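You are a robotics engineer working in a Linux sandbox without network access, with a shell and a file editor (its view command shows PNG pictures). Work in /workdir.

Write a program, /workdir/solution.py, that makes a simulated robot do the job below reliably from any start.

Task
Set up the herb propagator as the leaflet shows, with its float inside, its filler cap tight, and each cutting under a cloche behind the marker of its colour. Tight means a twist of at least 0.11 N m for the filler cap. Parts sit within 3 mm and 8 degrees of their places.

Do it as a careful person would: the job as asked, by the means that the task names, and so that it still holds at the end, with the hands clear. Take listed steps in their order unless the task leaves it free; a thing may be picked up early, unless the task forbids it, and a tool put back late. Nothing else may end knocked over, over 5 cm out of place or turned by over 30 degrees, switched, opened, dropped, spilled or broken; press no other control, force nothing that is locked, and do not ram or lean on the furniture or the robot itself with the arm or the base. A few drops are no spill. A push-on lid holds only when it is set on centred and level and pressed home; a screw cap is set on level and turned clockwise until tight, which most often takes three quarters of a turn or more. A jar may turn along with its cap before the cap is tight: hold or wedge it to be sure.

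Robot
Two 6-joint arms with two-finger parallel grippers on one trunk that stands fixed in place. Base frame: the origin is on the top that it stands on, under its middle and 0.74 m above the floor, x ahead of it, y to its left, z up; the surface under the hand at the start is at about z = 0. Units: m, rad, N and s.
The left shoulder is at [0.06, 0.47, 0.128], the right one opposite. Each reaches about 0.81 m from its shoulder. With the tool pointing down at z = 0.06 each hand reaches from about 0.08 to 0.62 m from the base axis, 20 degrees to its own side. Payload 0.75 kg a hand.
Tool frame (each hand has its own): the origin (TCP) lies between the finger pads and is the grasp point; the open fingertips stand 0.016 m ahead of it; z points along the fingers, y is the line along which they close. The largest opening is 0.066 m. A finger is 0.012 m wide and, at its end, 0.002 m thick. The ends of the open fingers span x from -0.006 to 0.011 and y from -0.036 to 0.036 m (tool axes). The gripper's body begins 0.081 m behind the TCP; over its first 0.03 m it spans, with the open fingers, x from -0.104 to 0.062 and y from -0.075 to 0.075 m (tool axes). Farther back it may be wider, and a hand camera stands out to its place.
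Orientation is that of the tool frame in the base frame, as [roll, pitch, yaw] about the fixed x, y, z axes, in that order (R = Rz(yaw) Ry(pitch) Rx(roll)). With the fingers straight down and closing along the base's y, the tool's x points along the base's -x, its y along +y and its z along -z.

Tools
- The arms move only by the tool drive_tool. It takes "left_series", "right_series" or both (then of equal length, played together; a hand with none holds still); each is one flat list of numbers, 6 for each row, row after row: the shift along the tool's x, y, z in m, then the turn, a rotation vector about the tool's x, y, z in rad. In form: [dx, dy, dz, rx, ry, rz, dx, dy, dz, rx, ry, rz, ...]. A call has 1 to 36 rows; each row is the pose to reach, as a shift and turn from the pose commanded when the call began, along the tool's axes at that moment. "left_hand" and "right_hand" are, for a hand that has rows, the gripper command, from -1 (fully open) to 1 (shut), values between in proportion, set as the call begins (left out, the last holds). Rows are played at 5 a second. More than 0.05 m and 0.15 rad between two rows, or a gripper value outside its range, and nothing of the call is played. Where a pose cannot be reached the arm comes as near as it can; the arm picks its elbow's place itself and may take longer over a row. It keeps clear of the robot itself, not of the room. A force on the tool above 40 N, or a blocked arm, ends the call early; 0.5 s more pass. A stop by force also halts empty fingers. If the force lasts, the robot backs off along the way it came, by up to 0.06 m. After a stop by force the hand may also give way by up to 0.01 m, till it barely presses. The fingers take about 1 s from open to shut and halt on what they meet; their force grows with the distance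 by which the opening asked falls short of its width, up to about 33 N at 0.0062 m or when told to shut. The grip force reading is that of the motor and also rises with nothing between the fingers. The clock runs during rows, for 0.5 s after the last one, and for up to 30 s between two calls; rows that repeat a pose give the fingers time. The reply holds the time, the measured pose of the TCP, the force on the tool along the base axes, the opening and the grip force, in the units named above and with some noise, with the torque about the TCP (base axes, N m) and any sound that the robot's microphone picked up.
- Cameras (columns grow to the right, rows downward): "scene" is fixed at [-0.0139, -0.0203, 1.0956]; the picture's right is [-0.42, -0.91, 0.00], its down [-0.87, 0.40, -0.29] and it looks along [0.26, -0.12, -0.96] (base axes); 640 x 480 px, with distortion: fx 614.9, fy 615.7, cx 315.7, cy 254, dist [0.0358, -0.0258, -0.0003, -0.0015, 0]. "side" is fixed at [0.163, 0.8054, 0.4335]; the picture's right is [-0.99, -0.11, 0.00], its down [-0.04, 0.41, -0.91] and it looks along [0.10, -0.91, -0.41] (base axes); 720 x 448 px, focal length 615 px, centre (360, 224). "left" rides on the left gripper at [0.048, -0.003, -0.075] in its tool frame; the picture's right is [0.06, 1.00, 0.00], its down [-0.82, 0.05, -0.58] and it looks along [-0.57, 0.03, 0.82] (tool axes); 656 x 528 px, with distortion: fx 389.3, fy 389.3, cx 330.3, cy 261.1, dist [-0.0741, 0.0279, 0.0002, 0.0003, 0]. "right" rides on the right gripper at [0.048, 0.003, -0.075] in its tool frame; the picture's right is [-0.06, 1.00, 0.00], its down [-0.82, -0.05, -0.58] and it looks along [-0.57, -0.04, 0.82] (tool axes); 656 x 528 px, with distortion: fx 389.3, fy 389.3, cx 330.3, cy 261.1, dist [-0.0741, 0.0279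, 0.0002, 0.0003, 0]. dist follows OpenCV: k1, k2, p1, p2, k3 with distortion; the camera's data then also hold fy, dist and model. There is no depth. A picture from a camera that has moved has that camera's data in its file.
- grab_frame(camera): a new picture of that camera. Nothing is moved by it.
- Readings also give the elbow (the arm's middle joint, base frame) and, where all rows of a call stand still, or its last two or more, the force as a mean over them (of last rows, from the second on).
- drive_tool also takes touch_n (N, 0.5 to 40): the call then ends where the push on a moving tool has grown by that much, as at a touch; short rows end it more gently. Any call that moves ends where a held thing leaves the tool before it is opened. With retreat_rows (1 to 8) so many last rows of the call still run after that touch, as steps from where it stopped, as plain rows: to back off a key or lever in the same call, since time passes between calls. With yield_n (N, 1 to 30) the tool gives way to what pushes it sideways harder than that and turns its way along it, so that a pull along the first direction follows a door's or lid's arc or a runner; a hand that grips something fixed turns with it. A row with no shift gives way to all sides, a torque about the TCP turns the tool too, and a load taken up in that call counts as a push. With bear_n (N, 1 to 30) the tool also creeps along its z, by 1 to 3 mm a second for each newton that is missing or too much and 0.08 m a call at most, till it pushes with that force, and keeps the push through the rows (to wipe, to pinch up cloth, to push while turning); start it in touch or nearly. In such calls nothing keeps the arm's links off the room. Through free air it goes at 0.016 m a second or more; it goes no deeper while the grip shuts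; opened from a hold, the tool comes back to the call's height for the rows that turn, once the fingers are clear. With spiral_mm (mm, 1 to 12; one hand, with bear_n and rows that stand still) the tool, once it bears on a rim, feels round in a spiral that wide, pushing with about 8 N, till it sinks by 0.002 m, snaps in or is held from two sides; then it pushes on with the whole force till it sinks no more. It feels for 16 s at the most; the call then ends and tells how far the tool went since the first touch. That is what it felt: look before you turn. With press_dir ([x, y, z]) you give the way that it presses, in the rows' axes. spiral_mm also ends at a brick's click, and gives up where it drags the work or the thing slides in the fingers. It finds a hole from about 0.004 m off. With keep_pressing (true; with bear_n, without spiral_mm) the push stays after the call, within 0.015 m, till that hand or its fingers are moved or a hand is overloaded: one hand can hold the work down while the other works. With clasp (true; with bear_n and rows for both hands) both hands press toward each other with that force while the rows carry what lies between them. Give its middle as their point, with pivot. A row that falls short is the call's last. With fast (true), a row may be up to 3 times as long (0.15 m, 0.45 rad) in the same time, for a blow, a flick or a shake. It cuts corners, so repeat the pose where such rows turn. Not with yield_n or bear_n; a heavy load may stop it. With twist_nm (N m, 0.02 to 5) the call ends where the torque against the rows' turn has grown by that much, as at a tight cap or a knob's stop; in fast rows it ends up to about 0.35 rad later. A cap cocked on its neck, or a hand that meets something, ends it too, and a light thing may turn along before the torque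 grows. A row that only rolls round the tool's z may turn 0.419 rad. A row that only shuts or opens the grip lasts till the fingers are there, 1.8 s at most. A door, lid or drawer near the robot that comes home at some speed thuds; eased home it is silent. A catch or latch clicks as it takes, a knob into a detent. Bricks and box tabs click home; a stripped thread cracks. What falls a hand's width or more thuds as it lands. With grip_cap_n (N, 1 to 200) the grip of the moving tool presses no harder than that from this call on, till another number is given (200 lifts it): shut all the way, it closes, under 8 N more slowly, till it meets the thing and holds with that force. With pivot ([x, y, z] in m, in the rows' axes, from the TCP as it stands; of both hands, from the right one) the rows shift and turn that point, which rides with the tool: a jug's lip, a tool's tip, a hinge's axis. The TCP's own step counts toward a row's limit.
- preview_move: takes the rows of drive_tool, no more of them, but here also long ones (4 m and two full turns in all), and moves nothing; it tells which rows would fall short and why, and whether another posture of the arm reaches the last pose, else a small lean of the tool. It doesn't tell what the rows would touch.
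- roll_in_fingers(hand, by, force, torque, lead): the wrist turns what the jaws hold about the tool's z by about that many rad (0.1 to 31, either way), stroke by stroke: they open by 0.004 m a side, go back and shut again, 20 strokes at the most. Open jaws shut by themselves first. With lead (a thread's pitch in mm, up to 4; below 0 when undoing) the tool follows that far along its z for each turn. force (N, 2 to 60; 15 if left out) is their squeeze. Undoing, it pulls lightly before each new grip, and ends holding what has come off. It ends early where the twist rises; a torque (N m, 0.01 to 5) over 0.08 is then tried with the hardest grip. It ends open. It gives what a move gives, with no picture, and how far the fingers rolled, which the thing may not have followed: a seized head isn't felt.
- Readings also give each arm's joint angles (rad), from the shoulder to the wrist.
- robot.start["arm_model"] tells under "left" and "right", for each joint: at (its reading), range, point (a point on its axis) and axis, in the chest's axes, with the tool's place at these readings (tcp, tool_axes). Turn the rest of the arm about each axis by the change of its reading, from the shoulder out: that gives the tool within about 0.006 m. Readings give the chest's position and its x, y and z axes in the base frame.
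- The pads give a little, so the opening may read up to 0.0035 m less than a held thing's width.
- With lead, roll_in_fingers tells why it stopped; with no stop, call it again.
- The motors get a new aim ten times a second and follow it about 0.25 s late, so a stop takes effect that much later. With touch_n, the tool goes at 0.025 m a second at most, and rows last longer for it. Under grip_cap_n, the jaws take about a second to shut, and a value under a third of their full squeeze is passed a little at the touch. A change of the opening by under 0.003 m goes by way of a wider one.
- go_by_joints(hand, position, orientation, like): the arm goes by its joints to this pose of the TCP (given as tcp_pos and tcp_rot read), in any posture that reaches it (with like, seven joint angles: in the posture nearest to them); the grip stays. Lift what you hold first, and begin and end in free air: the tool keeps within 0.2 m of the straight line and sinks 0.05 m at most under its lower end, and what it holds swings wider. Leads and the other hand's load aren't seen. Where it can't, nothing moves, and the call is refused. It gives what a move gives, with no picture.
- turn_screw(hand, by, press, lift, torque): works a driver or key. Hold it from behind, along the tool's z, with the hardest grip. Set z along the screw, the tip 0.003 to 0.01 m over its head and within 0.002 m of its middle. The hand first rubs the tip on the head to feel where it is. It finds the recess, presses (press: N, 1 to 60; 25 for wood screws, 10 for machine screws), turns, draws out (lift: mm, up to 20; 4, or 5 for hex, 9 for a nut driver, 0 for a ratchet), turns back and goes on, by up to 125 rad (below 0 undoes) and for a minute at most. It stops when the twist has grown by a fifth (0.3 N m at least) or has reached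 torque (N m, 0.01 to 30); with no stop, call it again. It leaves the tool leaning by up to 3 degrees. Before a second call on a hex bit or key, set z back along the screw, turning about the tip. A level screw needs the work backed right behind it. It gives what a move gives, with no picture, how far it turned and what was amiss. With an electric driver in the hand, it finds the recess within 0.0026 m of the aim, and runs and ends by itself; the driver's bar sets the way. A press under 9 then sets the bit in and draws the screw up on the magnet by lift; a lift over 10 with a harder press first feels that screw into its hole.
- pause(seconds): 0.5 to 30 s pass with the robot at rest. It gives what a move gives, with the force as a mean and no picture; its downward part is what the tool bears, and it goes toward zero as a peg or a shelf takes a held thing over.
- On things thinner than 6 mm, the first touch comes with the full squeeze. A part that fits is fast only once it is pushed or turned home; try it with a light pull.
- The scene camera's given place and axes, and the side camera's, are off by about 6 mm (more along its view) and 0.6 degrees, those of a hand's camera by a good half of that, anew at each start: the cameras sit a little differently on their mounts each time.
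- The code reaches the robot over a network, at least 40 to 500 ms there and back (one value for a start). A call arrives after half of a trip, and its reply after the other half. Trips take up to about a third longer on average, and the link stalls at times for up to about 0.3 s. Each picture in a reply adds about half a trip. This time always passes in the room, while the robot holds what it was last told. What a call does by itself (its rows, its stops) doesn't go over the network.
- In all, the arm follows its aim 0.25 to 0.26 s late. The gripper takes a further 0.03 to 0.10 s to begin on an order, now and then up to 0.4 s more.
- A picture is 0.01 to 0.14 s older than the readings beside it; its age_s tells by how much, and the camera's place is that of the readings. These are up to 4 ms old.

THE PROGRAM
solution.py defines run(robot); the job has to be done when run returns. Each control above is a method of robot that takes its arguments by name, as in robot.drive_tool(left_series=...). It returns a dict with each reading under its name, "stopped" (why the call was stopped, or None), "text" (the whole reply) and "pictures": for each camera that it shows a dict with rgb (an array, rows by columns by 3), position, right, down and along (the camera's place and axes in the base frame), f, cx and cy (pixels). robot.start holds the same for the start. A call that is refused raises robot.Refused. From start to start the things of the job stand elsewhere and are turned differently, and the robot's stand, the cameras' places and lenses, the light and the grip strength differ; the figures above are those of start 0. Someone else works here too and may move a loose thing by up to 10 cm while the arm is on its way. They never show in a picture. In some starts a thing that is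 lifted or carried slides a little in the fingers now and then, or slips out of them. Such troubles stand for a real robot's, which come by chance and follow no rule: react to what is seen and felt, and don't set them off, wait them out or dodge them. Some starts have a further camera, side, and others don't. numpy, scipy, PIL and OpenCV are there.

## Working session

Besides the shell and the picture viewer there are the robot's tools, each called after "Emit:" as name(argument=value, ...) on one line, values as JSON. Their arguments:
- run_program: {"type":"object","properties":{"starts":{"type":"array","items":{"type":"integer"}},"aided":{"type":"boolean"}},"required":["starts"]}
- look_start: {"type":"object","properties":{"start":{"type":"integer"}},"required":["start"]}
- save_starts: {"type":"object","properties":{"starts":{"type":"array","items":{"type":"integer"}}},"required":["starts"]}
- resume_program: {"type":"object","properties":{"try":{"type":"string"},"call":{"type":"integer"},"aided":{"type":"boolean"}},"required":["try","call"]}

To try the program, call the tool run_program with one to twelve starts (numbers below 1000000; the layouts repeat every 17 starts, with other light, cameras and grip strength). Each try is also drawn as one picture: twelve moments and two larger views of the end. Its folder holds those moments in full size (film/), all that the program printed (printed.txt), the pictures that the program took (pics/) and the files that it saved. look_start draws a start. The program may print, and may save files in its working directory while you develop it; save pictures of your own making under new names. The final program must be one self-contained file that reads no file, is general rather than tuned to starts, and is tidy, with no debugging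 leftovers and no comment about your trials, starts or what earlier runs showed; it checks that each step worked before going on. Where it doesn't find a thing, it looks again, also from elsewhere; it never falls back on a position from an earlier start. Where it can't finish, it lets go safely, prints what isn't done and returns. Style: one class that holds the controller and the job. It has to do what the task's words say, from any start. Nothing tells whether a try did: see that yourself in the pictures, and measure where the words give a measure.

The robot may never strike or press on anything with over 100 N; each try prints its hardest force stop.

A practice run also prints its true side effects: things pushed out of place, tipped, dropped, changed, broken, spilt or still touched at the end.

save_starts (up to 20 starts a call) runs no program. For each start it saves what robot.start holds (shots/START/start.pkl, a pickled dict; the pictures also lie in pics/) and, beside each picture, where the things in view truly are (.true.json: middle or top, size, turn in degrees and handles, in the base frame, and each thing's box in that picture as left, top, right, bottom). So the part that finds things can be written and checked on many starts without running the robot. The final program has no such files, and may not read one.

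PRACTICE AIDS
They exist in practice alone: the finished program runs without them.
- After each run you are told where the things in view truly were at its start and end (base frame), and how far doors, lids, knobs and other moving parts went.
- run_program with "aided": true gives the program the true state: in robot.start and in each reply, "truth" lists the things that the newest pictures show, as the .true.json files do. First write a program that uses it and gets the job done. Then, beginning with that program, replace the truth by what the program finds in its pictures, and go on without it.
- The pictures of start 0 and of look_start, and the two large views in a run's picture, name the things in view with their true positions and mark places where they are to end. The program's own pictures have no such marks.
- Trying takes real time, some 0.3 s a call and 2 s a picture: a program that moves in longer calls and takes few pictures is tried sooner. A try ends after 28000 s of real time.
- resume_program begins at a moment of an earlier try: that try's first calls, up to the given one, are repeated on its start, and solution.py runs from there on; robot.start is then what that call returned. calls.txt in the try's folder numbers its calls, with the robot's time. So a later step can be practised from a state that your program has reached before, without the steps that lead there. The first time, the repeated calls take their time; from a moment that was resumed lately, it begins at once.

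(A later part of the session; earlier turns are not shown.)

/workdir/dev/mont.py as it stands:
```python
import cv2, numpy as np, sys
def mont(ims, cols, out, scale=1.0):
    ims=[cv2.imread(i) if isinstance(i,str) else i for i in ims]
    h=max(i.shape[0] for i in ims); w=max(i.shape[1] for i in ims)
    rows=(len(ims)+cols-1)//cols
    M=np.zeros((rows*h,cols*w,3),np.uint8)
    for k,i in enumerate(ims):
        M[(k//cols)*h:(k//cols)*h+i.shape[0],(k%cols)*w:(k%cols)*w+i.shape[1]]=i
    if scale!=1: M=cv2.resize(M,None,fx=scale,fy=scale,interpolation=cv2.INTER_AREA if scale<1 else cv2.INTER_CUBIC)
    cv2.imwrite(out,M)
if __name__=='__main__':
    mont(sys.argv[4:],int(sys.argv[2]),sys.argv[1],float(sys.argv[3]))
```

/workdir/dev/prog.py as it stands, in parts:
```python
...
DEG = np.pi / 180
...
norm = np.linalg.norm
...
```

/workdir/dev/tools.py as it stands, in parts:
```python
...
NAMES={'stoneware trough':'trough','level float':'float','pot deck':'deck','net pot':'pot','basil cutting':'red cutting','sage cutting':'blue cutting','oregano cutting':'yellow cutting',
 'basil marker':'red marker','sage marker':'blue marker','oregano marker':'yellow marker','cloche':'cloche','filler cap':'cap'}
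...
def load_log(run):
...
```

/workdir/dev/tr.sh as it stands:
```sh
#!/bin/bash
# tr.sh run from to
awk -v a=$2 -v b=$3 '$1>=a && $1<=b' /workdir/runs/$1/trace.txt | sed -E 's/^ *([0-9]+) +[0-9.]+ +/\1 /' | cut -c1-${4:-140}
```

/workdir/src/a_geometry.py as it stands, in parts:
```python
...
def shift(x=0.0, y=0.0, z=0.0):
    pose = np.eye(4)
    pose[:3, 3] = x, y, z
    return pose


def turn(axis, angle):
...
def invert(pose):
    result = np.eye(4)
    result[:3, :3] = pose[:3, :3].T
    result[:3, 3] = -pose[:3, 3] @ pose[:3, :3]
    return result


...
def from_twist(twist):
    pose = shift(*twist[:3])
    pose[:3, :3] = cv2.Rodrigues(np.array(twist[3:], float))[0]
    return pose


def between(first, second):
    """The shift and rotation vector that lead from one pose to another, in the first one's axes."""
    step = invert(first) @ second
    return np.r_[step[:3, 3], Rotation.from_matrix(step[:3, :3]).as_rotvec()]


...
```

```bash
cd /workdir && grep -E "PLAN|TROUBLE|VERIFY" runs/018_start2/trace.txt | cut -c1-150 | head -50; dev/tr.sh 018_start2 165 212 150
```

```text
  35   81.7  PLAN float left (0, 0, 0) 0.0 seat [236 466 48]
  69  115.3  VERIFY float True [38.5 -30.3 5.8] rot [-0.0 -0.1 -45.0]
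  69  115.3  PLAN deck left (0, 0, 180) 0.2 seat [431 469 36]
 102  149.8  VERIFY deck True [0.1 -0.9 68.4] rot [0.0 0.1 0.0]
 102  149.8  PLAN cap left (0, -10, 0) 0.1 seat [295 466 16]
 129  181.8  VERIFY cap True [-37.5 -33.9 14.7] rot [-0.1 -0.0 73.1]
 150  277.9  VERIFY cap True [-37.5 -33.9 9.8] rot [-0.6 0.5 73.1]
 150  277.9  PLAN pot left (0, -20, 0) 0.2 seat [99 -156 24]
 211  333.6  TROUBLE Setback: the pot doesn't go into its place.
 231  352.3  PLAN pot left (0, -20, 0) 0.2 seat [102 -156 24]
 291  405.3  TROUBLE Setback: the pot doesn't go into its place.
 312  427.2  PLAN pot left (0, -20, 0) 0.2 seat [101 -157 24]
 354  466.5  VERIFY pot True [-74.3 19.0 -36.1] rot [0.4 0.0 23.5]
 354  466.5  PLAN pot right (0, -40, 0) 2.5 seat [552 -247 23]
 399  529.6  VERIFY pot True [-0.9 21.2 -36.4] rot [0.0 -0.2 79.1]
 399  529.6  PLAN pot left (0, 60, 0) 1.8 seat [144 -52 21]
 438  578.2  VERIFY pot True [74.8 18.7 -36.6] rot [0.2 -0.0 -121.7]
 438  578.2  PLAN blue cutting left (0, 30, 0) 1.1 seat [334 -97 48]
 469  619.4  VERIFY blue cutting True [-0.3 18.4 -15.2] rot [-0.1 0.4 93.3]
 469  619.4  PLAN yellow cutting left (0, -40, 0) 2.0 seat [310 -183 47]
 506  667.3  VERIFY yellow cutting False [76.5 20.2 -13.3] rot [6.4 -5.1 -11.1]
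 506  667.3  TROUBLE Setback: the yellow cutting doesn't sit right.
 509  674.7  PLAN yellow cutting left (0, 0, 0) 0.4 seat [370 150 92]
 531  706.4  TROUBLE Setback: the fingers closed to 44.7 mm on the yellow cutting.
 545  733.3  PLAN red cutting right (0, 40, 0) 1.8 seat [327 -256 48]
 606  788.8  TROUBLE Setback: the red cutting doesn't go into its place.
 653  862.1  PLAN red cutting right (0, -110, 0) 3.5 TABLE [335 -309 25]
 719  973.0  PLAN red cutting left (0, -60, 0) 1.9 seat [96 -160 19]
 756 1017.0  VERIFY red cutting True [-76.8 19.7 -13.0] rot [1.0 1.6 -18.2]
 789 1086.6  TROUBLE Setback: the yellow cutting isn't to be seen.
 821 1151.0  TROUBLE Setback: the yellow cutting isn't to be seen.
 853 1215.5  TROUBLE Setback: the yellow cutting isn't to be seen.
 885 1280.8  TROUBLE Setback: the yellow cutting isn't to be seen.
 917 1347.3  TROUBLE Setback: the yellow cutting isn't to be seen.
 949 1411.9  TROUBLE Setback: the yellow cutting isn't to be seen.
 981 1478.2  TROUBLE Setback: the yellow cutting isn't to be seen.
1013 1544.8  TROUBLE Setback: the yellow cutting isn't to be seen.
1013 1544.8  TROUBLE Not done: put the yellow cutting in, put the cloche in, put the cloche in, put the cloche in, put the red marker in, put the blue
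165 step l z76.2 miss [-0.5 1.7 -3.8] 0.6 F [0.1 -0.6 -2.5] w47.0 g16
166 look#44 left  pot:0.98/s1/e0.79 chg[0.3 0.3 0.3] tilt0.5 ERR[0.2 -1.5 0.3]-0
167 travel l [222 185 135] w47.0
168 look#45 left  deck:0.78/s2/e0.29 pot:0.98/s1/e0.80 chg[-0.2 0.1 -0.1] tilt0.4 ERR[1.1 -1.3 0.0]0
169 step l z122.1 miss [0.0 0.6 -1.0] 0.5 F [1.0 0.5 0.9] w47.0 g16
170 step l z121.6 miss [0.5 0.5 -1.5] 0.3 F [1.1 -2.8 0.1] w47.0 g16
171 step l z123.3 miss [1.0 -0.9 0.2] 0.4 F [0.4 -0.5 -1.4] w47.0 g16
172 step l z123.9 miss [-0.3 -1.1 0.8] 0.5 F [-0.4 -1.1 -1.7] w47.0 g16
173 step l z123.7 miss [-0.8 -1.0 0.6] 0.4 F [-0.1 0.3 -1.1] w47.0 g16
174 look#46 left  deck:0.87/s1/e0.32 pot:0.98/s0/e0.72 chg[-0.0 0.1 0.1] tilt0.2 ERR[1.1 -1.0 -0.2]0
175 step l z121.1 miss [-1.7 0.3 -2.0] 0.7 F [-0.4 -1.4 1.1] w47.0 g16
176 step l z120.9 miss [-1.5 0.8 -2.2] 0.4 F [0.3 0.1 -1.7] w47.0 g16
177 step l z122.2 miss [-0.4 1.0 -0.9] 0.2 F [-1.0 -0.2 -1.8] w47.0 g16
178 step l z122.9 miss [0.2 0.5 -0.2] 0.2 F [-0.6 1.6 -1.0] w47.0 g16
179 step l z118.1 miss [-1.3 1.4 -0.3] 0.1 F [0.3 -0.3 1.0] w47.0 g16
180 step l z110.6 miss [-1.6 2.1 -3.0] 0.4 F [0.4 0.0 1.9] w47.0 g16
181 step l z105.5 miss [-0.7 1.2 -0.6] 0.4 F [0.3 -1.1 2.1] w47.0 g16
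182 step l z99.9 miss [0.0 0.7 -1.1] 0.1 F [0.4 -0.4 1.1] w47.0 g16
183 step l z93.7 miss [-0.3 0.3 -1.7] 0.2 F [0.9 -0.5 1.7] w47.0 g16
184 step l z88.4 miss [-0.3 1.0 -0.8] 0.2 F [0.6 -1.1 0.9] w47.0 g15
185 step l z86.4 miss [0.6 -0.7 2.5] 0.6 F [1.0 1.3 10.5] w47.0 g16
185 advance left 5.8
186 step l z132.2 miss [0.2 0.4 -3.9] 0.3 F [-1.0 0.2 -2.0] w47.0 g16
187 look#47 left  deck:0.82/s4/e0.35 pot:0.98/s0/e0.80 chg[-0.0 -0.2 0.7] tilt0.5 ERR[1.0 -0.8 -0.1]0
188 step l z121.9 miss [0.8 1.0 -1.1] 0.3 F [0.7 -0.3 1.1] w47.0 g16
189 step l z122.1 miss [0.1 -0.1 -0.9] 0.4 F [-1.2 1.2 -1.7] w47.0 g16
190 look#48 left  deck:0.70/s0/e0.32 pot:0.98/s0/e0.71 chg[-0.1 -0.2 0.4] tilt0.2 ERR[0.1 -0.1 0.6]0
191 step l z117.7 miss [0.3 -0.6 -0.3] 0.2 F [0.2 0.0 1.9] w47.0 g16
192 step l z112.0 miss [-0.1 0.7 -1.2] 0.1 F [0.4 -0.4 1.2] w47.0 g16
193 step l z105.8 miss [-0.3 1.0 -1.7] 0.4 F [0.1 -0.1 0.5] w47.0 g16
194 step l z101.4 miss [-0.6 0.5 0.1] 0.2 F [0.1 0.1 0.5] w47.0 g16
195 step l z95.9 miss [0.4 -0.9 -1.0] 0.1 F [-0.3 0.0 2.1] w47.0 g16
196 step l z90.3 miss [-0.2 -0.0 -1.1] 0.1 F [0.7 -0.9 0.6] w47.0 g16
197 step l z86.4 miss [1.2 -0.2 0.6] 0.4 F [-1.5 2.3 5.5] w47.0 g17
198 step l z86.1 miss [2.2 -1.4 4.2] 0.9 F [-0.9 2.9 13.3] w47.0 g16
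198 advance left 5.6
199 step l z132.9 miss [-0.0 1.6 -3.1] 0.2 F [0.7 -0.7 -2.4] w47.0 g16
200 look#49 left  deck:0.81/s3/e0.35 pot:0.95/s0/e0.80 chg[-0.3 -0.1 0.5] tilt0.2 ERR[0.6 -0.3 0.5]0
201 step l z122.7 miss [0.4 -0.3 -0.2] 0.2 F [-0.6 0.5 1.3] w47.0 g16
202 look#50 left  deck:0.81/s1/e0.32 pot:0.95/s0/e0.71 chg[-0.1 -0.1 -0.0] tilt0.1 ERR[0.4 -0.3 -0.1]-1
203 step l z118.5 miss [-0.2 -0.1 0.2] 0.2 F [0.1 -0.7 1.0] w47.0 g16
204 step l z112.8 miss [-0.6 1.2 -1.2] 0.3 F [-0.1 -0.3 -0.3] w47.0 g16
205 step l z106.8 miss [-0.3 1.0 -1.5] 0.3 F [-1.0 -0.8 1.5] w47.0 g16
206 step l z101.2 miss [-0.3 0.3 -1.1] 0.3 F [-0.4 0.9 0.5] w47.0 g16
207 step l z96.8 miss [0.0 0.5 0.1] 0.2 F [-0.4 -0.6 1.3] w47.0 g16
208 step l z92.5 miss [0.3 -0.1 0.2] 0.2 F [-0.8 -0.2 1.0] w47.0 g16
209 step l z88.2 miss [0.5 -0.2 0.2] 0.3 F [0.5 -0.7 0.9] w47.0 g16
210 step l z86.3 miss [0.8 -0.4 2.6] 0.5 F [-3.0 3.8 13.6] w47.0 g17
210 advance left 5.8
211 step l z132.4 miss [-1.7 2.0 -3.6] 0.4 F [0.9 0.1 -2.3] w47.0 g16
211 TROUBLE Setback: the pot doesn't go into its place.
211 == SNAP put the pot in cpu 37
212 travel l [100 -150 105] w47.0
```

```bash
cd /workdir && cat dev/tools.py dev/pic.py dev/t_ov.py dev/logged.py dev/t_plan.py
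```

```text
import sys,pickle,json,glob,time,cv2,numpy as np
sys.path.insert(0,'/workdir/dev')
import os,importlib.util
if os.environ.get('PROG'):
    _s=importlib.util.spec_from_file_location('prog',f"/workdir/runs/{os.environ['PROG']}/prog_used.py"); sys.modules['prog']=importlib.util.module_from_spec(_s); _s.loader.exec_module(sys.modules['prog'])
import prog
from prog import *
from mont import mont
np.set_printoptions(precision=3,suppress=True,linewidth=170)
NAMES={'stoneware trough':'trough','level float':'float','pot deck':'deck','net pot':'pot','basil cutting':'red cutting','sage cutting':'blue cutting','oregano cutting':'yellow cutting',
 'basil marker':'red marker','sage marker':'blue marker','oregano marker':'yellow marker','cloche':'cloche','filler cap':'cap'}
def truth_of(layout):
    out=[]
    for n in (layout%17,layout%17+17):
        for f in glob.glob(f'/workdir/shots/{n}/pics/*.true.json'):
            for x in json.load(open(f))['things']:
                if not any(o['name']==x['name'] and norm(np.subtract(o['centre'],x['centre']))<0.03 for o in out): out.append(x)
    return out
def truth_start(n):
    out=[]
    for f in glob.glob(f'/workdir/shots/{n}/pics/*.true.json'):
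        for x in json.load(open(f))['things']:
            if not any(o['name']==x['name'] and norm(np.subtract(o['centre'],x['centre']))<0.03 for o in out): out.append(x)
    return out
def errors(g,truth):
    res={}
    for i,t in enumerate(g.things):
        if not t.found: continue
        c=[x for x in truth if NAMES.get(x['name'])==t.name]
        if c:
            x=min(c,key=lambda x:norm(g.middle(t)-x['centre'])); P=g.where(t)
            res[i]=(g.middle(t)-x['centre']-(P[:3,2]*.0065 if t.kind=='deck' else 0), np.degrees(angle_between(P[:3,2],Z))-x['tilt'], (np.degrees(np.arctan2(P[1,0],P[0,0]))-x['yaw']+180)%360-180)
    return res
def overlay(g,view,scale=2,rgb=None):
    im=np.ascontiguousarray((view.rgb if rgb is None else rgb)[:,:,::-1].astype(np.uint8)); im=cv2.resize(im,None,fx=scale,fy=scale,interpolation=cv2.INTER_CUBIC)
    for t in g.things:
        if not t.found: continue
        pose=g.relative(view.camera,t)[0]
        if carry(pose,t.shape.middle)[2]<0.02: continue
        e=visible_edges(view,t.shape,pose,g.bodies(view.camera,[t]))
        col=(0,255,0) if any(t is s for s in getattr(view,'seen',[])) else (255,0,255)
        for p in pixels(view,e.spots): cv2.circle(im,tuple(int(round(v)) for v in (p+.5)*scale-.5),1,col,-1)
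    return im
def load_log(run):
    run=run if run.startswith('/') else f'/workdir/runs/{run}'
    L=pickle.load(open(run+'/log.pkl','rb'))
    files=[f for f in sorted(glob.glob(run+'/pics/*.png'),key=lambda f:int(f.split('/')[-1].split('_')[0])) if not f.split('/')[-1].startswith('000_')]
    k=0
    for e in L:
        for c,p in e['r']['pictures'].items():
            if e['name']=='start': p['file']=f'{run}/pics/000_{c}.png'
            else: p['file']=files[k] if k<len(files) else None; k+=1
    return L
def with_rgb(r):
    return {**r,'pictures':{c:{**p,'rgb':cv2.imread(p['file'])[:,:,::-1]} for c,p in r['pictures'].items()}}
class Replay:
    def __init__(s,run): s.L=load_log(run); s.start=with_rgb(s.L[0]['r'])
    def grab_frame(s,camera): return with_rgb(s.cur['r'])
    def frames(s,g):
        for e in s.L[1:]:
            if e['name']=='grab_frame':
                s.cur=e; c=e['kw']['camera']
                yield g.scene if c=='scene' else g.arms[c=='right'].camera
            elif 'left_tcp_pos' in e['r']:
                for a in g.arms: g.read_arm(a,e['r'])
SURVEYS=['009_start0']+[f'010_start{n}' for n in (1,2,3,5,7,8,10,11,12,13,15,16)]
def fit_picture(view,fit,size=500,pad=15):
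    seen=carry(fit.pose,fit.edges.points); P=pixels(view,spots_of(seen))
    lo=np.maximum(P.min(0)-pad,0).astype(int); hi=np.minimum(P.max(0)+pad,view.size).astype(int); k=size/(hi-lo).max()
    im=cv2.resize(np.ascontiguousarray(view.rgb[lo[1]:hi[1],lo[0]:hi[0],::-1]).astype(np.uint8),None,fx=k,fy=k,interpolation=cv2.INTER_CUBIC)
    for p,m in zip(P,fit.matched): cv2.circle(im,tuple(int(round(v)) for v in (p-lo+.5)*k-.5),1,(255,255,0) if m else (255,0,255),-1)
    cv2.putText(im,f'{fit.share:.2f} s{fit.surprise:.0f} e{fit.edges.exposed:.2f}',(3,14),0,0.5,(0,0,255),1)
    return im
class Spy(Gardener):
    def measure(s,view,thing,*a,**k):
        f=super().measure(view,thing,*a,**k)
        if not hasattr(s,'fits'): s.fits=[]
        if f: s.fits.append((view,thing,f))
        return f
"""pic.py out.png cols scale run:look# ...  -- montage of the pictures of numbered looks."""
import sys,glob; from mont import mont
def look_file(run,k):
    fs=[f for f in sorted(glob.glob(f'/workdir/runs/{run}/pics/*.png'),key=lambda f:int(f.split('/')[-1].split('_')[0])) if not f.split('/')[-1].startswith('000_')]
    return fs[k-1]
if __name__=='__main__':
    mont([look_file(a.split(':')[0],int(k)) for a in sys.argv[3:] for k in a.split(':')[1].split(',')],int(sys.argv[1]),'/workdir/tmp/m.png',float(sys.argv[2]))
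"""t_ov.py run:until[:thing] ...  -- replays and overlays the last view."""
from trial import *
ims=[]
for a in sys.argv[1:]:
    run,until,*name=a.split(':'); g=rerun(run,None,int(until)); v=Traced.fits[-1][1]
    ims+=[v.picture]+[fit_picture(v,f,520,25) for t,f in getattr(v,'fits',[]) if t.name in name][-1:]
mont(ims,2,'/workdir/tmp/m.png',.8)
import sys,pickle,time,copy,os
sys.path.insert(0,'/workdir/dev')
import numpy as np
class Tap:
    """Logs all robot calls (pictures without pixels: those are in pics/)."""
    def __init__(s,robot):
        s._r=robot; s.start=robot.start; s.Refused=robot.Refused; s.log=[]; s.truth={}; s.n=0
        s._rec('start',{},robot.start)
    def _rec(s,name,kw,r):
        q=dict(r); q['pictures']={c:{k:v for k,v in p.items() if k!='rgb'} for c,p in (r.get('pictures') or {}).items()}
        s.log.append(dict(name=name,kw=kw,r=q))
        if 't' in r: s.t=r['t']
    def __getattr__(s,name):
        f=getattr(s._r,name)
        def g(**kw):
            r=f(**kw); s.n+=1; s._rec(name,kw,r); return r
        return g
    def save(s): pickle.dump(s.log,open('log.pkl','wb'))
from tools import *
import multiprocessing as mp, os
def world(n):
    f=f'/workdir/tmp/world{n}.pkl'
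    run=[r for r in SURVEYS if r.endswith(f'start{n}')][0]; r=Replay(run); g=Gardener(r)
    if not os.path.exists(f):
        keep={}
        for cam in r.frames(g):
            g.look(cam)
            for i,t in enumerate(g.things):
                if t.found: keep[i]=g.where(t)
        pickle.dump(keep,open(f,'wb')); g=Gardener(r)
    for i,P in pickle.load(open(f,'rb')).items():
        t=g.things[i]; g.assume(t,None,P,MM,.01); t.found=t.confirmed=True
    for a in g.arms: g.set_joints(a,a.home)
    g.note_boards(); g.trough.installed=True
    return g
def simulate(g):
    out=[]
    for kind in ('float','deck','cap','pot','cutting','cloche','marker'):
        for _ in range(7):
            W=[t for t in g.all_of(kind) if not t.installed]
            if not W: break
            try: p=g.plan(W)
            except RuntimeError as e:
                t=W[0]; out.append(f'!!{t.name}'); s,seats=g.seats(t); g.assume(t,s,seats[0][0],MM,.01); t.installed=True; continue
            out.append(f"{p.thing.name[:2] if p.thing.colour else ''}{kind[:3]}:{p.arm.name[0]}{p.hold.key[0] or ''}/{p.hold.key[1]}={p.cost:.1f}{'' if p.support else '>T'}")
            g.assume(p.thing,p.support,invert(g.where(p.support))@p.goal,MM,.01); p.thing.installed=p.support is not None
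    return out
def one(n):
    g=world(n); t0=time.time(); out=simulate(g)
    return f'{n} {time.time()-t0:.0f}s '+' '.join(o for o in out if '!' in o or '>' in o or float(o.split('=')[1])>1.0)
if __name__=='__main__':
    with mp.Pool(2) as p:
        for x in p.imap(one,[int(a) for a in sys.argv[1:]] or [int(r.split('start')[1]) for r in SURVEYS]): print(x,flush=True)
```

```bash
cd /workdir && cat > dev/tt.py <<'EOF'
"""tt.py run name from to -- true poses of a thing (in the deck's frame when near it) whenever they change."""
import sys,pickle,numpy as np
from tools import NAMES,turn,DEG
L=pickle.load(open(f'/workdir/runs/{sys.argv[1]}/log.pkl','rb')); name=sys.argv[2]; a,b=int(sys.argv[3]),int(sys.argv[4])
D=None; last=None
for n,e in enumerate(L[:b+1]):
    T=e['r'].get('truth')
    if not T or e['name'] not in('grab_frame','start'): continue
    T=T['things'] if isinstance(T,dict) else T
    D=next((x for x in T if x['name']=='pot deck'),D)
    if n<a: continue
    out=[]
    for x in T:
        if NAMES.get(x['name'])==name:
            d=np.array(x['centre'])*1e3; tag='abs'
            if D and name not in('deck',) and np.linalg.norm(d-np.array(D['centre'])*1e3)<150: d=turn('z',-D['yaw']*DEG)[:3,:3]@(d-np.array(D['centre'])*1e3); tag='rel'
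            out.append(f"{tag}{np.round(d).astype(int).tolist()} tilt {x['tilt']} yaw {x['yaw']}")
    if out and out!=last: print(n,*out); last=out
EOF
cd dev && python tt.py 018_start2 "yellow cutting" 469 545; cd ..; dev/tr.sh 018_start2 469 532 150
```

```text
469 abs[310, -180, 47] tilt 5 yaw -68.0
486 abs[309, -178, 73] tilt 6 yaw -69.0
488 rel[75, 21, 62] tilt 0 yaw -91.0
490 rel[74, 22, 49] tilt 1 yaw -91.0
500 rel[74, 23, 22] tilt 28 yaw -88.0
518 rel[76, 26, 23] tilt 41 yaw -67.0
534 rel[73, 27, 23] tilt 43 yaw -45.0
469 look#94 left  deck:0.95/s0/e0.52 blue cutting:0.95/s0/e0.50 chg[-0.3 -0.1 -0.0] tilt0.4 ERR[1.8 -2.1 -0.6]0
469 VERIFY blue cutting True [-0.3 18.4 -15.2] rot [-0.1 0.4 93.3]
469 == SNAP put the red cutting in cpu 60
469 PLAN yellow cutting left (0, -40, 0) 2.0 seat [310 -183 47]
470 travel l [297 -142 100] w48.5
471 look#95 left  yellow cutting:0.72/s1/e1.00 chg[0.2 0.0 0.1] tilt5.4 ERR[0.7 -3.1 0.1]0
472 step l z71.2 miss [0.7 1.9 0.1] 0.2 F [-3.0 5.2 0.0] w48.5 g0
473 step l z71.3 miss [1.4 -0.9 0.1] 0.2 F [-2.0 4.7 -0.4] w48.5 g0
474 step l z67.8 miss [-1.0 -0.7 -3.4] 0.5 F [2.4 -6.3 -0.3] w48.5 g0
475 step l z67.7 miss [-1.0 -0.5 -3.5] 0.3 F [2.7 -6.0 -0.3] w48.5 g0
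476 step l z71.9 miss [0.4 0.1 0.7] 0.5 F [3.5 -6.6 -1.1] w48.5 g0
477 look#96 left  yellow cutting:0.98/s1/e1.00 chg[0.2 -0.2 -0.1] tilt5.6 ERR[0.9 -3.2 0.0]1
478 step l z68.4 miss [-0.5 0.6 -0.2] 0.2 F [-2.7 4.8 -0.2] w48.5 g0
479 step l z65.1 miss [0.4 0.3 -0.1] 0.3 F [-2.8 5.2 -0.5] w48.5 g0
480 step l z63.3 miss [0.0 0.2 1.6] 0.5 F [-2.4 4.6 0.1] w48.5 g0
481 step l z58.0 miss [-1.0 0.1 -1.2] 0.3 F [-2.1 5.6 -0.1] w48.5 g0
482 step l z54.8 miss [0.8 0.5 -0.2] 0.2 F [-2.0 5.2 -0.4] w48.5 g0
483 step l z52.1 miss [-0.4 -1.0 -0.3] 0.2 F [-3.1 5.8 0.8] w48.5 g0
483 advance left -0.8
484 fingers 0.0 -> 36.9 g16
485 step l z78.5 miss [-0.2 2.6 -4.9] 0.6 F [-0.5 -1.1 -2.3] w36.9 g16
486 look#97 left  yellow cutting:0.91/s2/e1.00 chg[0.1 -0.9 1.1] tilt6.0 ERR[1.0 -3.5 0.1]0
487 travel l [374 157 139] w36.9
488 look#98 left  deck:1.00/s0/e0.19 yellow cutting:0.94/s0/e1.00 chg[-0.1 -0.1 0.2] tilt0.1 ERR[1.4 -3.2 0.2]0
489 step l z126.9 miss [-0.1 0.7 0.2] 0.2 F [-0.2 -0.4 1.7] w36.9 g16
490 look#99 left  deck:1.00/s0/e0.16 yellow cutting:0.92/s0/e0.98 red marker:0.42/s0/e0.78X red marker:0.41/s0/e0.78X chg[-0.2 -0.0 -0.2] tilt0.1 ERR[
491 step l z122.3 miss [-0.4 0.5 0.1] 0.3 F [0.5 -0.6 1.7] w36.9 g16
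492 step l z116.6 miss [-1.3 0.8 -1.2] 0.2 F [-0.4 0.1 2.1] w36.9 g16
493 step l z110.8 miss [0.1 0.4 -1.3] 0.2 F [-1.4 1.3 0.1] w36.9 g15
494 step l z107.0 miss [0.3 0.3 0.7] 0.4 F [0.6 -0.3 5.9] w36.9 g16
495 step l z98.5 miss [-1.3 1.1 -4.0] 0.4 F [1.1 -1.3 2.9] w36.9 g16
496 step l z98.0 miss [-0.7 0.1 2.8] 0.4 F [-1.4 2.3 7.7] w36.9 g16
497 step l z97.7 miss [0.2 -0.8 2.5] 1.0 F [-0.5 2.0 12.7] w36.9 g16
497 advance left 2.5
498 fingers 46.9 -> 46.3 g0
499 step l z140.0 miss [-1.2 -0.2 -1.7] 0.4 F [0.2 -0.6 -1.0] w47.3 g0
500 look#100 left  deck:0.96/s5/e0.34 yellow cutting:0.41/s0/e0.54X yellow cutting:0.59/s1/e0.53 chg[-0.8 1.1 1.3] tilt6.2 ERR[0.4 -7.3 -0.1]-22
501 travel l [392 154 174] w65.6
502 look#101 left  deck:0.81/s1/e0.53 yellow cutting:0.30/s1/e0.51X yellow cutting:0.49/s2/e0.83 chg[4.0 -0.1 -1.6] tilt7.8 ERR[4.4 -7.5 -1.8]-20
503 travel l [349 100 150] w65.6
504 look#102 left  deck:0.97/s1/e0.40 yellow cutting:0.25/s1/e0.47X yellow cutting:0.94/s1/e0.48 chg[-3.1 1.5 0.6] tilt6.3 ERR[1.2 -6.0 -1.4]-22
505 travel l [351 158 173] w65.6
506 look#103 left  deck:0.87/s0/e0.26 yellow cutting:0.39/s0/e0.50X yellow cutting:0.58/s1/e0.51 chg[-2.5 -3.1 -1.0] tilt8.2 ERR[-1.4 -9.1 -2.2]-20
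506 VERIFY yellow cutting False [76.5 20.2 -13.3] rot [6.4 -5.1 -11.1]
506 TROUBLE Setback: the yellow cutting doesn't sit right.
506 == SNAP put the red cutting in cpu 67
507 travel l [301 546 250] w65.6
508 travel r [219 -171 176] w65.9
509 look#104 right  red marker:1.00/s0/e0.68 chg[-1.4 -3.6 -1.2] tilt0.0 ERR[0.2 -1.6 0.5]0
509 PLAN yellow cutting left (0, 0, 0) 0.4 seat [370 150 92]
510 travel r [302 -556 250] w65.9
511 travel l [361 142 158] w49.4
512 look#105 left  deck:0.95/s0/e0.32 yellow cutting:0.50/s0/e0.50 chg[0.7 -0.0 -0.6] tilt7.8 ERR[-0.6 -9.1 -2.9]-20
513 step l z132.3 miss [4.7 2.3 11.9] 1.9 F [1.2 -0.6 12.4] w49.9 g2
514 step l z129.9 miss [5.4 3.8 9.5] 1.6 F [1.5 1.1 18.0] w50.2 g3
515 step l z129.7 miss [5.7 3.5 9.3] 1.4 F [-0.7 3.2 15.7] w49.8 g2
516 step l z129.6 miss [6.3 2.8 9.2] 1.6 F [2.6 2.6 17.9] w49.8 g3
517 step l z128.7 miss [6.6 2.3 8.3] 1.5 F [3.3 1.5 15.8] w49.8 g3
518 look#106 left  deck:0.89/s0/e0.21 yellow cutting:0.56/s0/e0.50 chg[-0.1 0.1 0.4] tilt8.1 ERR[-2.8 -11.0 -3.5]-33
519 step l z128.3 miss [7.0 1.7 7.6] 1.4 F [5.4 -0.2 17.0] w50.3 g3
520 step l z128.1 miss [6.7 1.9 7.4] 1.7 F [5.4 -2.9 20.1] w50.2 g3
521 step l z128.1 miss [6.4 2.0 7.4] 1.7 F [6.8 -3.6 18.5] w50.3 g3
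522 step l z128.0 miss [6.4 2.0 7.3] 1.6 F [8.1 -4.3 18.5] w50.3 g3
523 step l z128.0 miss [6.3 2.1 7.3] 1.6 F [7.5 -2.9 18.7] w50.3 g3
524 step l z117.5 miss [-3.0 1.1 -6.1] 1.0 F [-2.2 3.4 -1.3] w49.5 g0
525 step l z110.3 miss [-1.2 1.0 -2.5] 0.4 F [0.3 -0.4 1.8] w49.5 g0
526 step l z104.3 miss [-0.2 1.4 -1.4] 0.1 F [-0.1 -0.7 1.9] w49.5 g0
527 step l z99.2 miss [-1.6 -0.2 -0.6] 0.3 F [-0.2 -0.8 5.2] w49.5 g0
528 step l z98.3 miss [-2.2 -0.9 1.3] 0.2 F [-2.1 1.5 7.3] w49.3 g0
529 step l z98.1 miss [-1.9 -1.0 1.1] 0.6 F [-4.0 2.4 11.5] w49.2 g0
529 advance left 0.9
530 fingers 0.0 -> 44.7 g16
531 fingers 49.0 -> 48.5 g0
531 TROUBLE Setback: the fingers closed to 44.7 mm on the yellow cutting.
531 == SNAP put the red cutting in cpu 70
532 step l z156.6 miss [-1.3 0.4 -2.0] 0.1 F [0.0 0.9 -1.8] w48.9 g0
```

```bash
cd /workdir/dev && python pic.py 3 0.7 018_start2:99,100,101,102,105,106; python tt.py 018_start8 "red cutting" 380 460; cd ..; dev/tr.sh 018_start8 405 429 150
```

```text
390 abs[87, -139, 18] tilt 104 yaw -161.0
407 abs[86, -137, 45] tilt 103 yaw -162.0
409 rel[-78, 17, 61] tilt 1 yaw -112.0
413 rel[-77, 20, 48] tilt 1 yaw -112.0
422 rel[-81, 21, 22] tilt 19 yaw -117.0
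447 rel[-79, 21, 22] tilt 18 yaw -116.0
405 fingers 0.0 -> 36.9 g16
406 step l z52.9 miss [-0.2 1.9 -3.6] 0.5 F [-0.5 -1.3 -2.7] w36.9 g16
407 look#94 left  red cutting:0.96/s0/e1.00 chg[-0.2 -0.5 0.4] tilt102.2 ERR[-7.0 -0.9 -0.2]-1
408 travel l [304 87 134] w36.9
409 look#95 left  deck:0.94/s4/e0.24 red cutting:0.98/s0/e0.96 chg[-0.2 -0.2 -0.2] tilt0.3 ERR[-6.5 -1.7 -0.2]-1
410 step l z122.0 miss [-0.5 1.4 -0.4] 0.5 F [-0.3 0.2 2.1] w36.9 g16
411 step l z119.3 miss [-1.0 0.7 -3.1] 0.3 F [-1.9 1.3 0.2] w36.9 g16
412 step l z120.8 miss [0.1 0.1 -1.6] 0.3 F [0.1 -1.4 -1.7] w36.9 g16
413 look#96 left  deck:0.98/s5/e0.24 red cutting:0.89/s0/e0.94 chg[0.1 -0.1 -0.1] tilt0.4 ERR[-7.5 -1.9 -0.3]-1
414 step l z116.5 miss [0.0 0.8 0.3] 0.6 F [0.5 -0.6 0.3] w36.9 g16
415 step l z109.1 miss [-0.1 0.3 -2.9] 0.2 F [-2.0 1.3 0.6] w36.9 g16
416 step l z102.9 miss [0.3 0.2 -1.7] 0.2 F [0.0 0.8 1.6] w36.9 g16
417 step l z99.2 miss [-0.4 -0.1 0.8] 0.3 F [0.1 -0.4 0.9] w36.9 g16
418 step l z96.0 miss [-0.3 0.2 1.3] 0.3 F [-2.8 0.7 2.9] w36.9 g16
419 step l z95.6 miss [0.1 -0.7 4.2] 0.9 F [-0.4 2.3 9.2] w37.1 g16
419 advance left 4.8
420 fingers 47.1 -> 46.9 g0
421 step l z121.1 miss [0.5 1.8 -3.0] 0.3 F [-0.2 -0.5 -1.7] w46.7 g0
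422 look#97 left  deck:0.39/s0/e0.29X red cutting:0.39/s2/e0.54X red cutting:0.43/s1/e0.56X chg[0.0 -0.0 -0.0] tilt0.9 ERR[-8.3 -8.5 0.8]-18
423 travel l [323 96 177] w65.8
424 look#98 left  deck:0.91/s9/e0.45 red cutting:0.21/s0/e0.53X red cutting:0.96/s2/e0.51 chg[1.1 6.3 -1.7] tilt4.6 ERR[-7.3 -2.1 -0.6]-14
425 travel l [258 120 158] w65.8
426 look#99 left  deck:0.99/s5/e0.40 red cutting:0.47/s0/e0.47 chg[-0.2 0.1 -0.0] tilt4.6 ERR[-7.4 -1.9 -0.6]-14
427 travel l [289 110 175] w65.8
428 look#100 left  deck:0.86/s5/e0.36 red cutting:0.33/s0/e0.56X red cutting:0.51/s1/e0.78 chg[-2.6 2.0 -1.3] tilt1.5 ERR[-10.0 -0.0 -2.0]-17
428 VERIFY red cutting False [-81.3 18.6 -13.5] rot [1.5 -0.5 -31.7]
428 TROUBLE Setback: the red cutting doesn't sit right.
428 == SNAP put the red cutting in cpu 74
428 PLAN red cutting left (0, 0, 0) 0.4 seat [300 86 92]
429 travel l [298 87 158] w51.1
```

View /workdir/tmp/m.png

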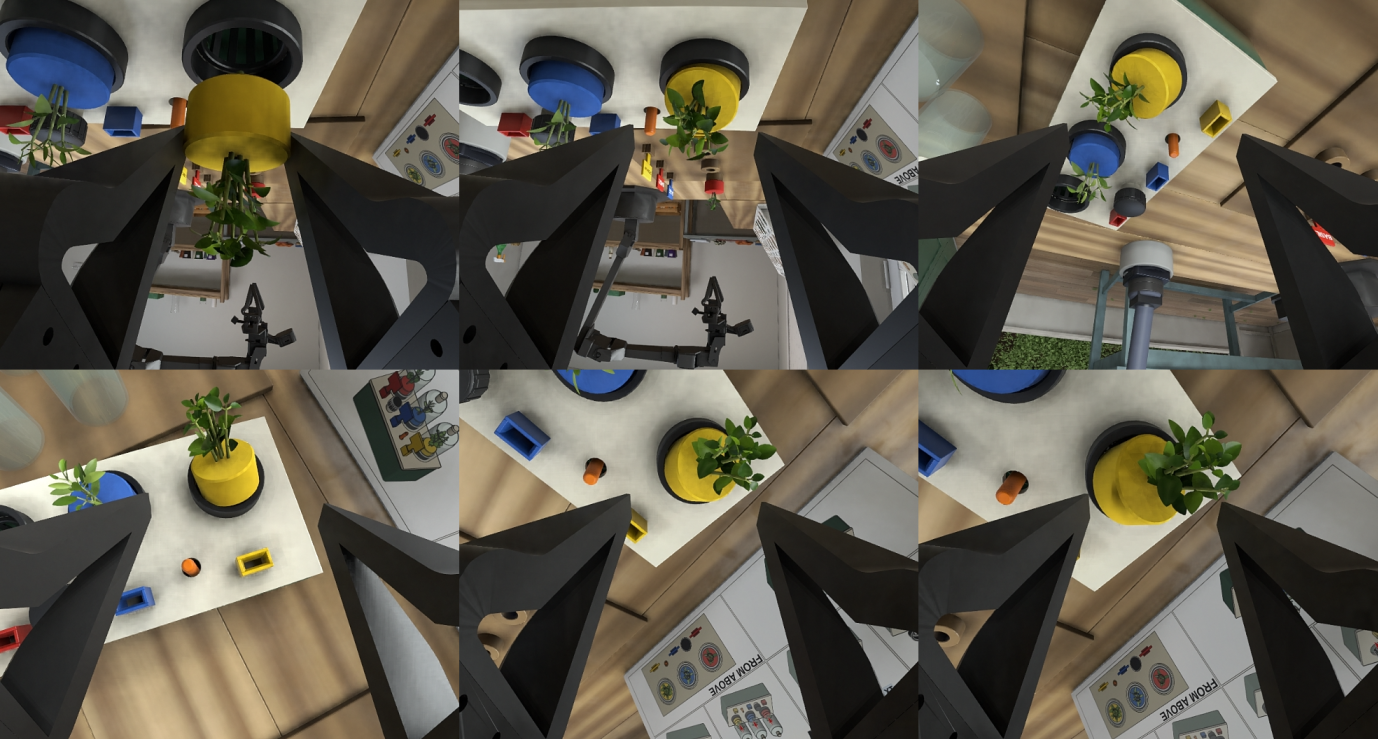

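```bash
cd /workdir && dev/tr.sh 018_start2 566 592 130 ; cd dev; python tt.py 018_start2 "red cutting" 545 660
```

```text
566 look#117 right  deck:0.98/s0/e0.18 red cutting:0.57/s0/e1.00 chg[-1.8 -1.3 -0.9] tilt0.6 ERR[1.5 -1.1 -0.7]-0
567 step r z121.0 miss [0.5 -1.9 -4.2] 0.4 F [0.2 -0.1 0.4] w37.5 g16
568 step r z120.6 miss [0.3 -1.9 -4.6] 0.3 F [-0.3 -1.7 0.6] w37.5 g16
569 step r z119.8 miss [-0.4 -1.6 -5.4] 0.3 F [0.0 -2.6 0.8] w37.5 g16
570 step r z118.9 miss [-0.8 -1.2 -6.3] 0.4 F [-0.2 -0.3 0.3] w37.5 g16
571 step r z118.7 miss [-0.9 -1.2 -6.5] 0.4 F [0.3 -1.2 -0.6] w37.5 g16
572 step r z107.5 miss [-1.1 -2.3 -6.6] 0.8 F [1.0 7.0 0.0] w37.5 g16
573 step r z108.1 miss [-0.5 1.1 4.9] 1.0 F [0.0 -3.7 -0.3] w37.5 g16
574 step r z107.1 miss [-0.3 0.4 3.5] 0.6 F [0.2 -4.4 3.3] w37.5 g15
574 advance left 13.4
575 step r z127.1 miss [-0.8 -2.5 -11.0] 0.9 F [-0.5 -4.4 -1.9] w37.5 g16
576 look#118 right  deck:0.99/s0/e0.21 red cutting:0.64/s0/e1.00 chg[-2.0 -1.5 -1.0] tilt1.0 ERR[1.5 -1.1 -0.6]0
577 step r z124.2 miss [0.9 1.7 -1.2] 0.4 F [0.2 1.0 2.3] w37.5 g16
578 step r z119.9 miss [1.0 -4.0 -5.5] 0.7 F [1.3 6.7 0.4] w37.5 g16
579 step r z128.2 miss [-0.6 -2.0 2.7] 0.3 F [-0.5 -6.3 -0.2] w37.5 g16
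580 step r z119.4 miss [1.1 -2.1 -6.0] 0.7 F [-0.1 -5.3 -0.4] w37.5 g16
581 step r z118.0 miss [2.0 -2.7 -7.4] 0.8 F [0.3 -2.0 0.4] w37.5 g16
582 look#119 right  deck:0.98/s0/e0.20 red cutting:0.55/s0/e1.00 chg[-2.1 -1.5 -0.7] tilt0.9 ERR[1.1 -1.3 -0.7]-0
583 step r z118.2 miss [0.6 -2.0 -7.4] 0.8 F [-0.1 -3.6 0.1] w37.5 g16
584 step r z124.0 miss [-2.5 -1.3 -1.5] 0.4 F [-0.9 2.0 -0.8] w37.5 g16
585 step r z124.1 miss [-1.7 -1.6 -1.5] 0.3 F [0.4 1.4 1.1] w37.5 g16
586 step r z123.0 miss [-0.3 -1.9 -2.5] 0.2 F [0.3 1.7 1.8] w37.5 g15
587 step r z116.8 miss [-0.5 -2.6 -8.8] 1.0 F [-1.5 -0.4 0.3] w37.5 g16
588 step r z107.1 miss [-1.1 -1.4 -5.2] 0.5 F [0.8 7.6 1.0] w37.5 g16
589 step r z107.1 miss [0.1 0.7 4.2] 0.9 F [0.5 -3.3 0.8] w37.5 g16
590 step r z106.7 miss [0.1 0.9 4.2] 0.7 F [0.3 -4.8 4.2] w37.5 g16
590 advance left 12.6
591 step r z128.2 miss [-1.1 -1.9 -10.4] 0.8 F [-0.7 -6.7 -1.2] w37.5 g16
592 look#120 right  deck:0.97/s0/e0.20 red cutting:0.68/s0/e1.00 chg[-2.0 -1.3 -0.9] tilt0.9 ERR[1.2 -1.4 -0.9]-1
545 abs[327, -254, 47] tilt 0 yaw -92.0
558 abs[325, -256, 75] tilt 0 yaw -92.0
560 rel[-77, 16, 63] tilt 1 yaw 43.0
566 rel[-76, 17, 51] tilt 1 yaw 43.0
576 rel[-77, 15, 51] tilt 1 yaw 42.0
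582 rel[-74, 16, 42] tilt 1 yaw 42.0
592 rel[-77, 16, 52] tilt 2 yaw 43.0
598 rel[-77, 17, 45] tilt 2 yaw 42.0
608 abs[324, -255, 89] tilt 19 yaw -91.0
612 abs[325, -256, 78] tilt 19 yaw -91.0
626 abs[336, -307, 24] tilt 121 yaw 131.0
```

```bash
cd /workdir && grep -E "PLAN|TROUBLE|VERIFY" runs/018_start7/trace.txt | cut -c1-120 | sed -n 8,44p; dev/tr.sh 018_start7 712 748 130
```

```text
 195  366.6  PLAN pot right (0, 0, 0) 0.0 seat [402 -103 24]
 232  410.2  VERIFY pot True [-74.7 18.9 -36.3] rot [0.1 -0.3 -84.6]
 232  410.2  PLAN pot right (0, 10, 0) 0.2 seat [496 -302 24]
 270  463.4  VERIFY pot True [-1.0 18.4 -36.2] rot [-0.0 -0.5 138.1]
 270  463.4  PLAN pot right (0, -40, 0) 1.3 seat [441 -483 21]
 304  511.0  VERIFY pot True [74.7 18.3 -35.8] rot [0.2 0.4 -88.9]
 304  511.0  PLAN red cutting right (0, 0, 0) 0.6 seat [336 -371 47]
 360  576.9  VERIFY red cutting True [-76.0 18.7 -15.5] rot [0.8 -1.2 -27.8]
 360  576.9  PLAN blue cutting right (0, 0, 0) 0.6 seat [336 -211 47]
 403  625.7  VERIFY blue cutting True [-1.3 19.2 -14.3] rot [-0.1 0.4 -74.4]
 403  625.7  PLAN yellow cutting right (0, -10, 0) 0.7 seat [335 -290 48]
 441  669.5  VERIFY yellow cutting True [75.0 17.5 -12.9] rot [-0.4 -0.4 -62.5]
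 441  669.5  PLAN cloche left (0, -20, 0) 0.2 seat [257 285 51]
 500  740.0  VERIFY cloche True [-73.8 18.5 0.0] rot [0.2 0.1 -121.2]
 500  740.0  PLAN cloche left (0, -10, 0) 0.1 seat [305 197 51]
 548  790.8  VERIFY cloche True [0.7 18.8 -0.0] rot [0.1 -0.0 -108.3]
 548  790.8  PLAN cloche left (0, 0, 0) 0.0 seat [216 193 51]
 604  845.7  VERIFY cloche True [75.0 19.1 -0.2] rot [0.1 0.2 -89.5]
 604  845.7  PLAN red marker right (1, 10, 0) 0.6 seat [245 -291 34]
 646  909.4  VERIFY red marker True [-74.9 -39.1 1.2] rot [-4.2 -0.2 -0.1]
 646  909.4  PLAN blue marker right (1, 10, 0) 0.6 seat [246 -366 34]
 682  951.6  VERIFY blue marker True [-0.4 -39.8 -0.6] rot [-3.8 0.0 -0.2]
 682  951.6  PLAN yellow marker right (0, -10, 0) 3.3 seat [245 -217 34]
 747 1022.0  TROUBLE Setback: the yellow marker doesn't go into its place.
 761 1042.0  PLAN yellow marker right (0, -10, 0) 3.5 seat [243 -215 49]
 765 1045.5  TROUBLE Setback: the yellow marker isn't where it was.
 770 1055.4  PLAN yellow marker right (0, -10, 0) 4.1 seat [241 -193 33]
 830 1121.4  TROUBLE Setback: the yellow marker doesn't go into its place.
 846 1143.1  PLAN yellow marker right (0, -10, 180) 4.7 seat [243 -191 27]
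 916 1215.5  TROUBLE Setback: the yellow marker doesn't go into its place.
 933 1235.4  PLAN yellow marker right (0, -10, 0) 4.1 seat [243 -193 27]
1000 1308.6  TROUBLE Setback: the yellow marker doesn't go into its place.
1014 1328.8  PLAN yellow marker right (0, -10, 0) 4.3 seat [244 -195 26]
1080 1396.8  TROUBLE Setback: the yellow marker doesn't go into its place.
1097 1419.9  PLAN yellow marker right (0, -10, 0) 4.1 seat [244 -194 27]
1164 1489.0  TROUBLE Setback: the yellow marker doesn't go into its place.
1183 1513.9  PLAN yellow marker right (0, -10, 0) 3.6 seat [244 -196 23]
712 step r z121.6 miss [-0.5 0.4 4.4] 0.6 F [-1.7 -0.8 5.8] w3.0 g17
713 step r z121.6 miss [-0.6 0.5 4.5] 0.6 F [-1.7 -1.5 7.4] w3.0 g17
713 advance left 5.3
714 step r z146.8 miss [3.6 -2.3 -5.0] 0.8 F [-3.3 -5.2 -1.9] w3.0 g17
715 look#137 right  deck:0.95/s0/e0.16 yellow marker:0.76/s0/e0.75 chg[0.8 -1.4 0.6] tilt0.8 ERR[-1.6 -1.5 3.3]-0
716 step r z136.7 miss [0.0 -1.0 -1.8] 0.4 F [2.9 6.0 -0.7] w3.0 g18
717 step r z137.1 miss [-1.6 0.9 -1.5] 0.3 F [0.8 3.7 -1.3] w3.0 g17
718 step r z140.5 miss [-0.6 0.9 1.9] 0.3 F [0.6 0.3 -1.8] w3.0 g18
719 step r z136.0 miss [0.3 -0.3 -2.6] 0.2 F [3.8 7.7 0.3] w3.0 g17
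720 look#138 right  deck:0.91/s0/e0.16 yellow marker:0.77/s0/e0.67 chg[0.7 -1.3 -0.0] tilt0.3 ERR[-2.2 -2.0 4.0]0
721 step r z140.3 miss [-1.3 -0.6 1.8] 0.1 F [-1.0 -2.7 -0.6] w3.0 g17
722 step r z140.3 miss [-0.8 -0.4 1.8] 0.2 F [-0.8 -1.0 0.7] w3.0 g17
723 step r z136.3 miss [-0.9 -0.0 -2.2] 0.2 F [-0.7 -3.2 -0.7] w3.0 g18
724 step r z141.6 miss [0.8 -0.2 3.1] 0.2 F [2.9 7.2 1.1] w3.0 g17
725 step r z140.7 miss [-0.7 -0.4 2.2] 0.1 F [0.2 1.2 2.7] w3.0 g18
726 step r z132.8 miss [-1.6 0.1 -3.4] 0.2 F [1.3 1.4 1.4] w3.0 g17
727 step r z125.3 miss [-1.5 -0.4 -3.1] 0.4 F [1.7 4.1 1.2] w3.0 g17
728 step r z121.5 miss [-1.0 -0.1 0.7] 0.3 F [-0.4 1.7 8.4] w3.0 g17
729 step r z121.4 miss [-0.8 0.0 4.4] 0.6 F [-1.4 1.0 13.4] w3.0 g17
729 advance left 5.5
730 step r z143.8 miss [1.2 -2.8 -7.6] 0.7 F [-2.2 -6.1 -1.3] w3.0 g17
731 look#139 right  deck:0.92/s1/e0.16 yellow marker:0.74/s0/e0.70 chg[0.9 -1.0 0.1] tilt0.7 ERR[-2.3 -1.5 4.1]-0
732 step r z129.4 miss [-2.0 -0.1 -8.9] 0.6 F [-0.3 1.9 0.6] w3.0 g18
733 step r z139.4 miss [-1.6 -0.6 1.1] 0.3 F [2.0 3.9 -0.9] w3.0 g18
734 step r z141.5 miss [-1.4 -1.3 3.2] 0.0 F [-1.7 -2.2 -0.2] w3.0 g17
735 step r z136.8 miss [1.2 1.1 -1.5] 0.4 F [0.0 0.4 2.0] w3.0 g17
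736 step r z139.8 miss [-0.6 -0.6 1.5] 0.1 F [2.6 5.1 0.1] w3.0 g18
737 look#140 right  deck:0.96/s0/e0.16 yellow marker:0.78/s0/e0.70 chg[1.1 -0.7 2.3] tilt0.3 ERR[-1.7 -1.8 3.4]0
738 step r z142.6 miss [-1.8 2.3 4.4] 0.8 F [0.4 -0.3 1.2] w3.0 g18
739 step r z135.9 miss [-3.0 -1.2 -2.3] 0.6 F [0.7 2.4 2.2] w3.0 g17
740 step r z135.6 miss [-2.0 -1.3 -2.6] 0.6 F [-2.7 -4.6 -0.2] w3.0 g17
741 step r z136.9 miss [0.8 -0.6 -1.4] 0.3 F [-3.7 -5.6 -0.9] w3.0 g17
742 step r z134.8 miss [-1.1 -1.1 -3.4] 0.5 F [2.7 6.9 1.7] w3.0 g18
743 step r z130.6 miss [-1.5 -0.1 0.2] 0.1 F [3.3 8.9 1.3] w3.0 g17
744 step r z121.4 miss [-1.7 -0.2 -4.8] 0.2 F [0.5 3.9 3.3] w3.0 g17
745 step r z121.4 miss [-0.4 2.0 4.4] 0.8 F [-2.7 -4.1 7.0] w3.2 g17
746 step r z121.3 miss [-0.5 1.9 4.5] 0.7 F [1.5 5.5 14.0] w3.1 g17
746 advance left 5.5
747 step r z143.7 miss [1.7 -3.3 -7.5] 0.8 F [-2.4 -6.4 -1.2] w3.1 g18
747 TROUBLE Setback: the yellow marker doesn't go into its place.
747 == SNAP put the yellow marker in cpu 86
748 travel r [244 -220 91] w3.1
```

```bash
cd /workdir/dev && cat > /tmp/a.py <<'EOF'
from tools import *
for run in ['018_start2','018_start7','018_start0']:
    L=load_log(run)
    def tool(r,h):
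        T=shift(*r[h+'_tcp_pos']); T[:3,:3]=Rotation.from_euler('xyz',r[h+'_tcp_rot']).as_matrix(); return T
    def cam(p):
        return from_twist(np.r_[p['position'],Rotation.from_matrix(np.c_[p['right'],p['down'],p['along']]).as_rotvec()])
    g={h:invert(tool(L[0]['r'],h))@cam(L[0]['r']['pictures'][h]) for h in('left','right')}
    D={'left':[],'right':[]}
    for a,b in zip(L,L[1:]):
        if b['name']=='grab_frame' and b['kw']['camera']!='scene' and 'left_tcp_pos' in a['r']:
            h=b['kw']['camera']; D[h].append(between(tool(a['r'],h),cam(b['r']['pictures'][h])@invert(g[h]))*1e3)
    for h in D: print(run,h,np.median(D[h],0),np.std(D[h],0))
print([k for k in L[5]['r']], L[5]['name'])
print([ (e['name'],list(e['r'])) for e in L if e['name']=='grab_frame'][0])
print([ e['r']['text'] for e in L if e['name']=='drive_tool'][0])
EOF
python /tmp/a.py 2>&1 || PYTHONPATH=. python /tmp/a.py
```

```text
Traceback (most recent call last):
  File "/tmp/a.py", line 1, in <module>
    from tools import *
ModuleNotFoundError: No module named 'tools'Traceback (most recent call last):
  File "/tmp/a.py", line 1, in <module>
    from tools import *
  File "/workdir/dev/tools.py", line 1, in <module>
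    import sys,pickle,json,glob,time,cv2,numpy as np
ModuleNotFoundError: No module named 'cv2'
```

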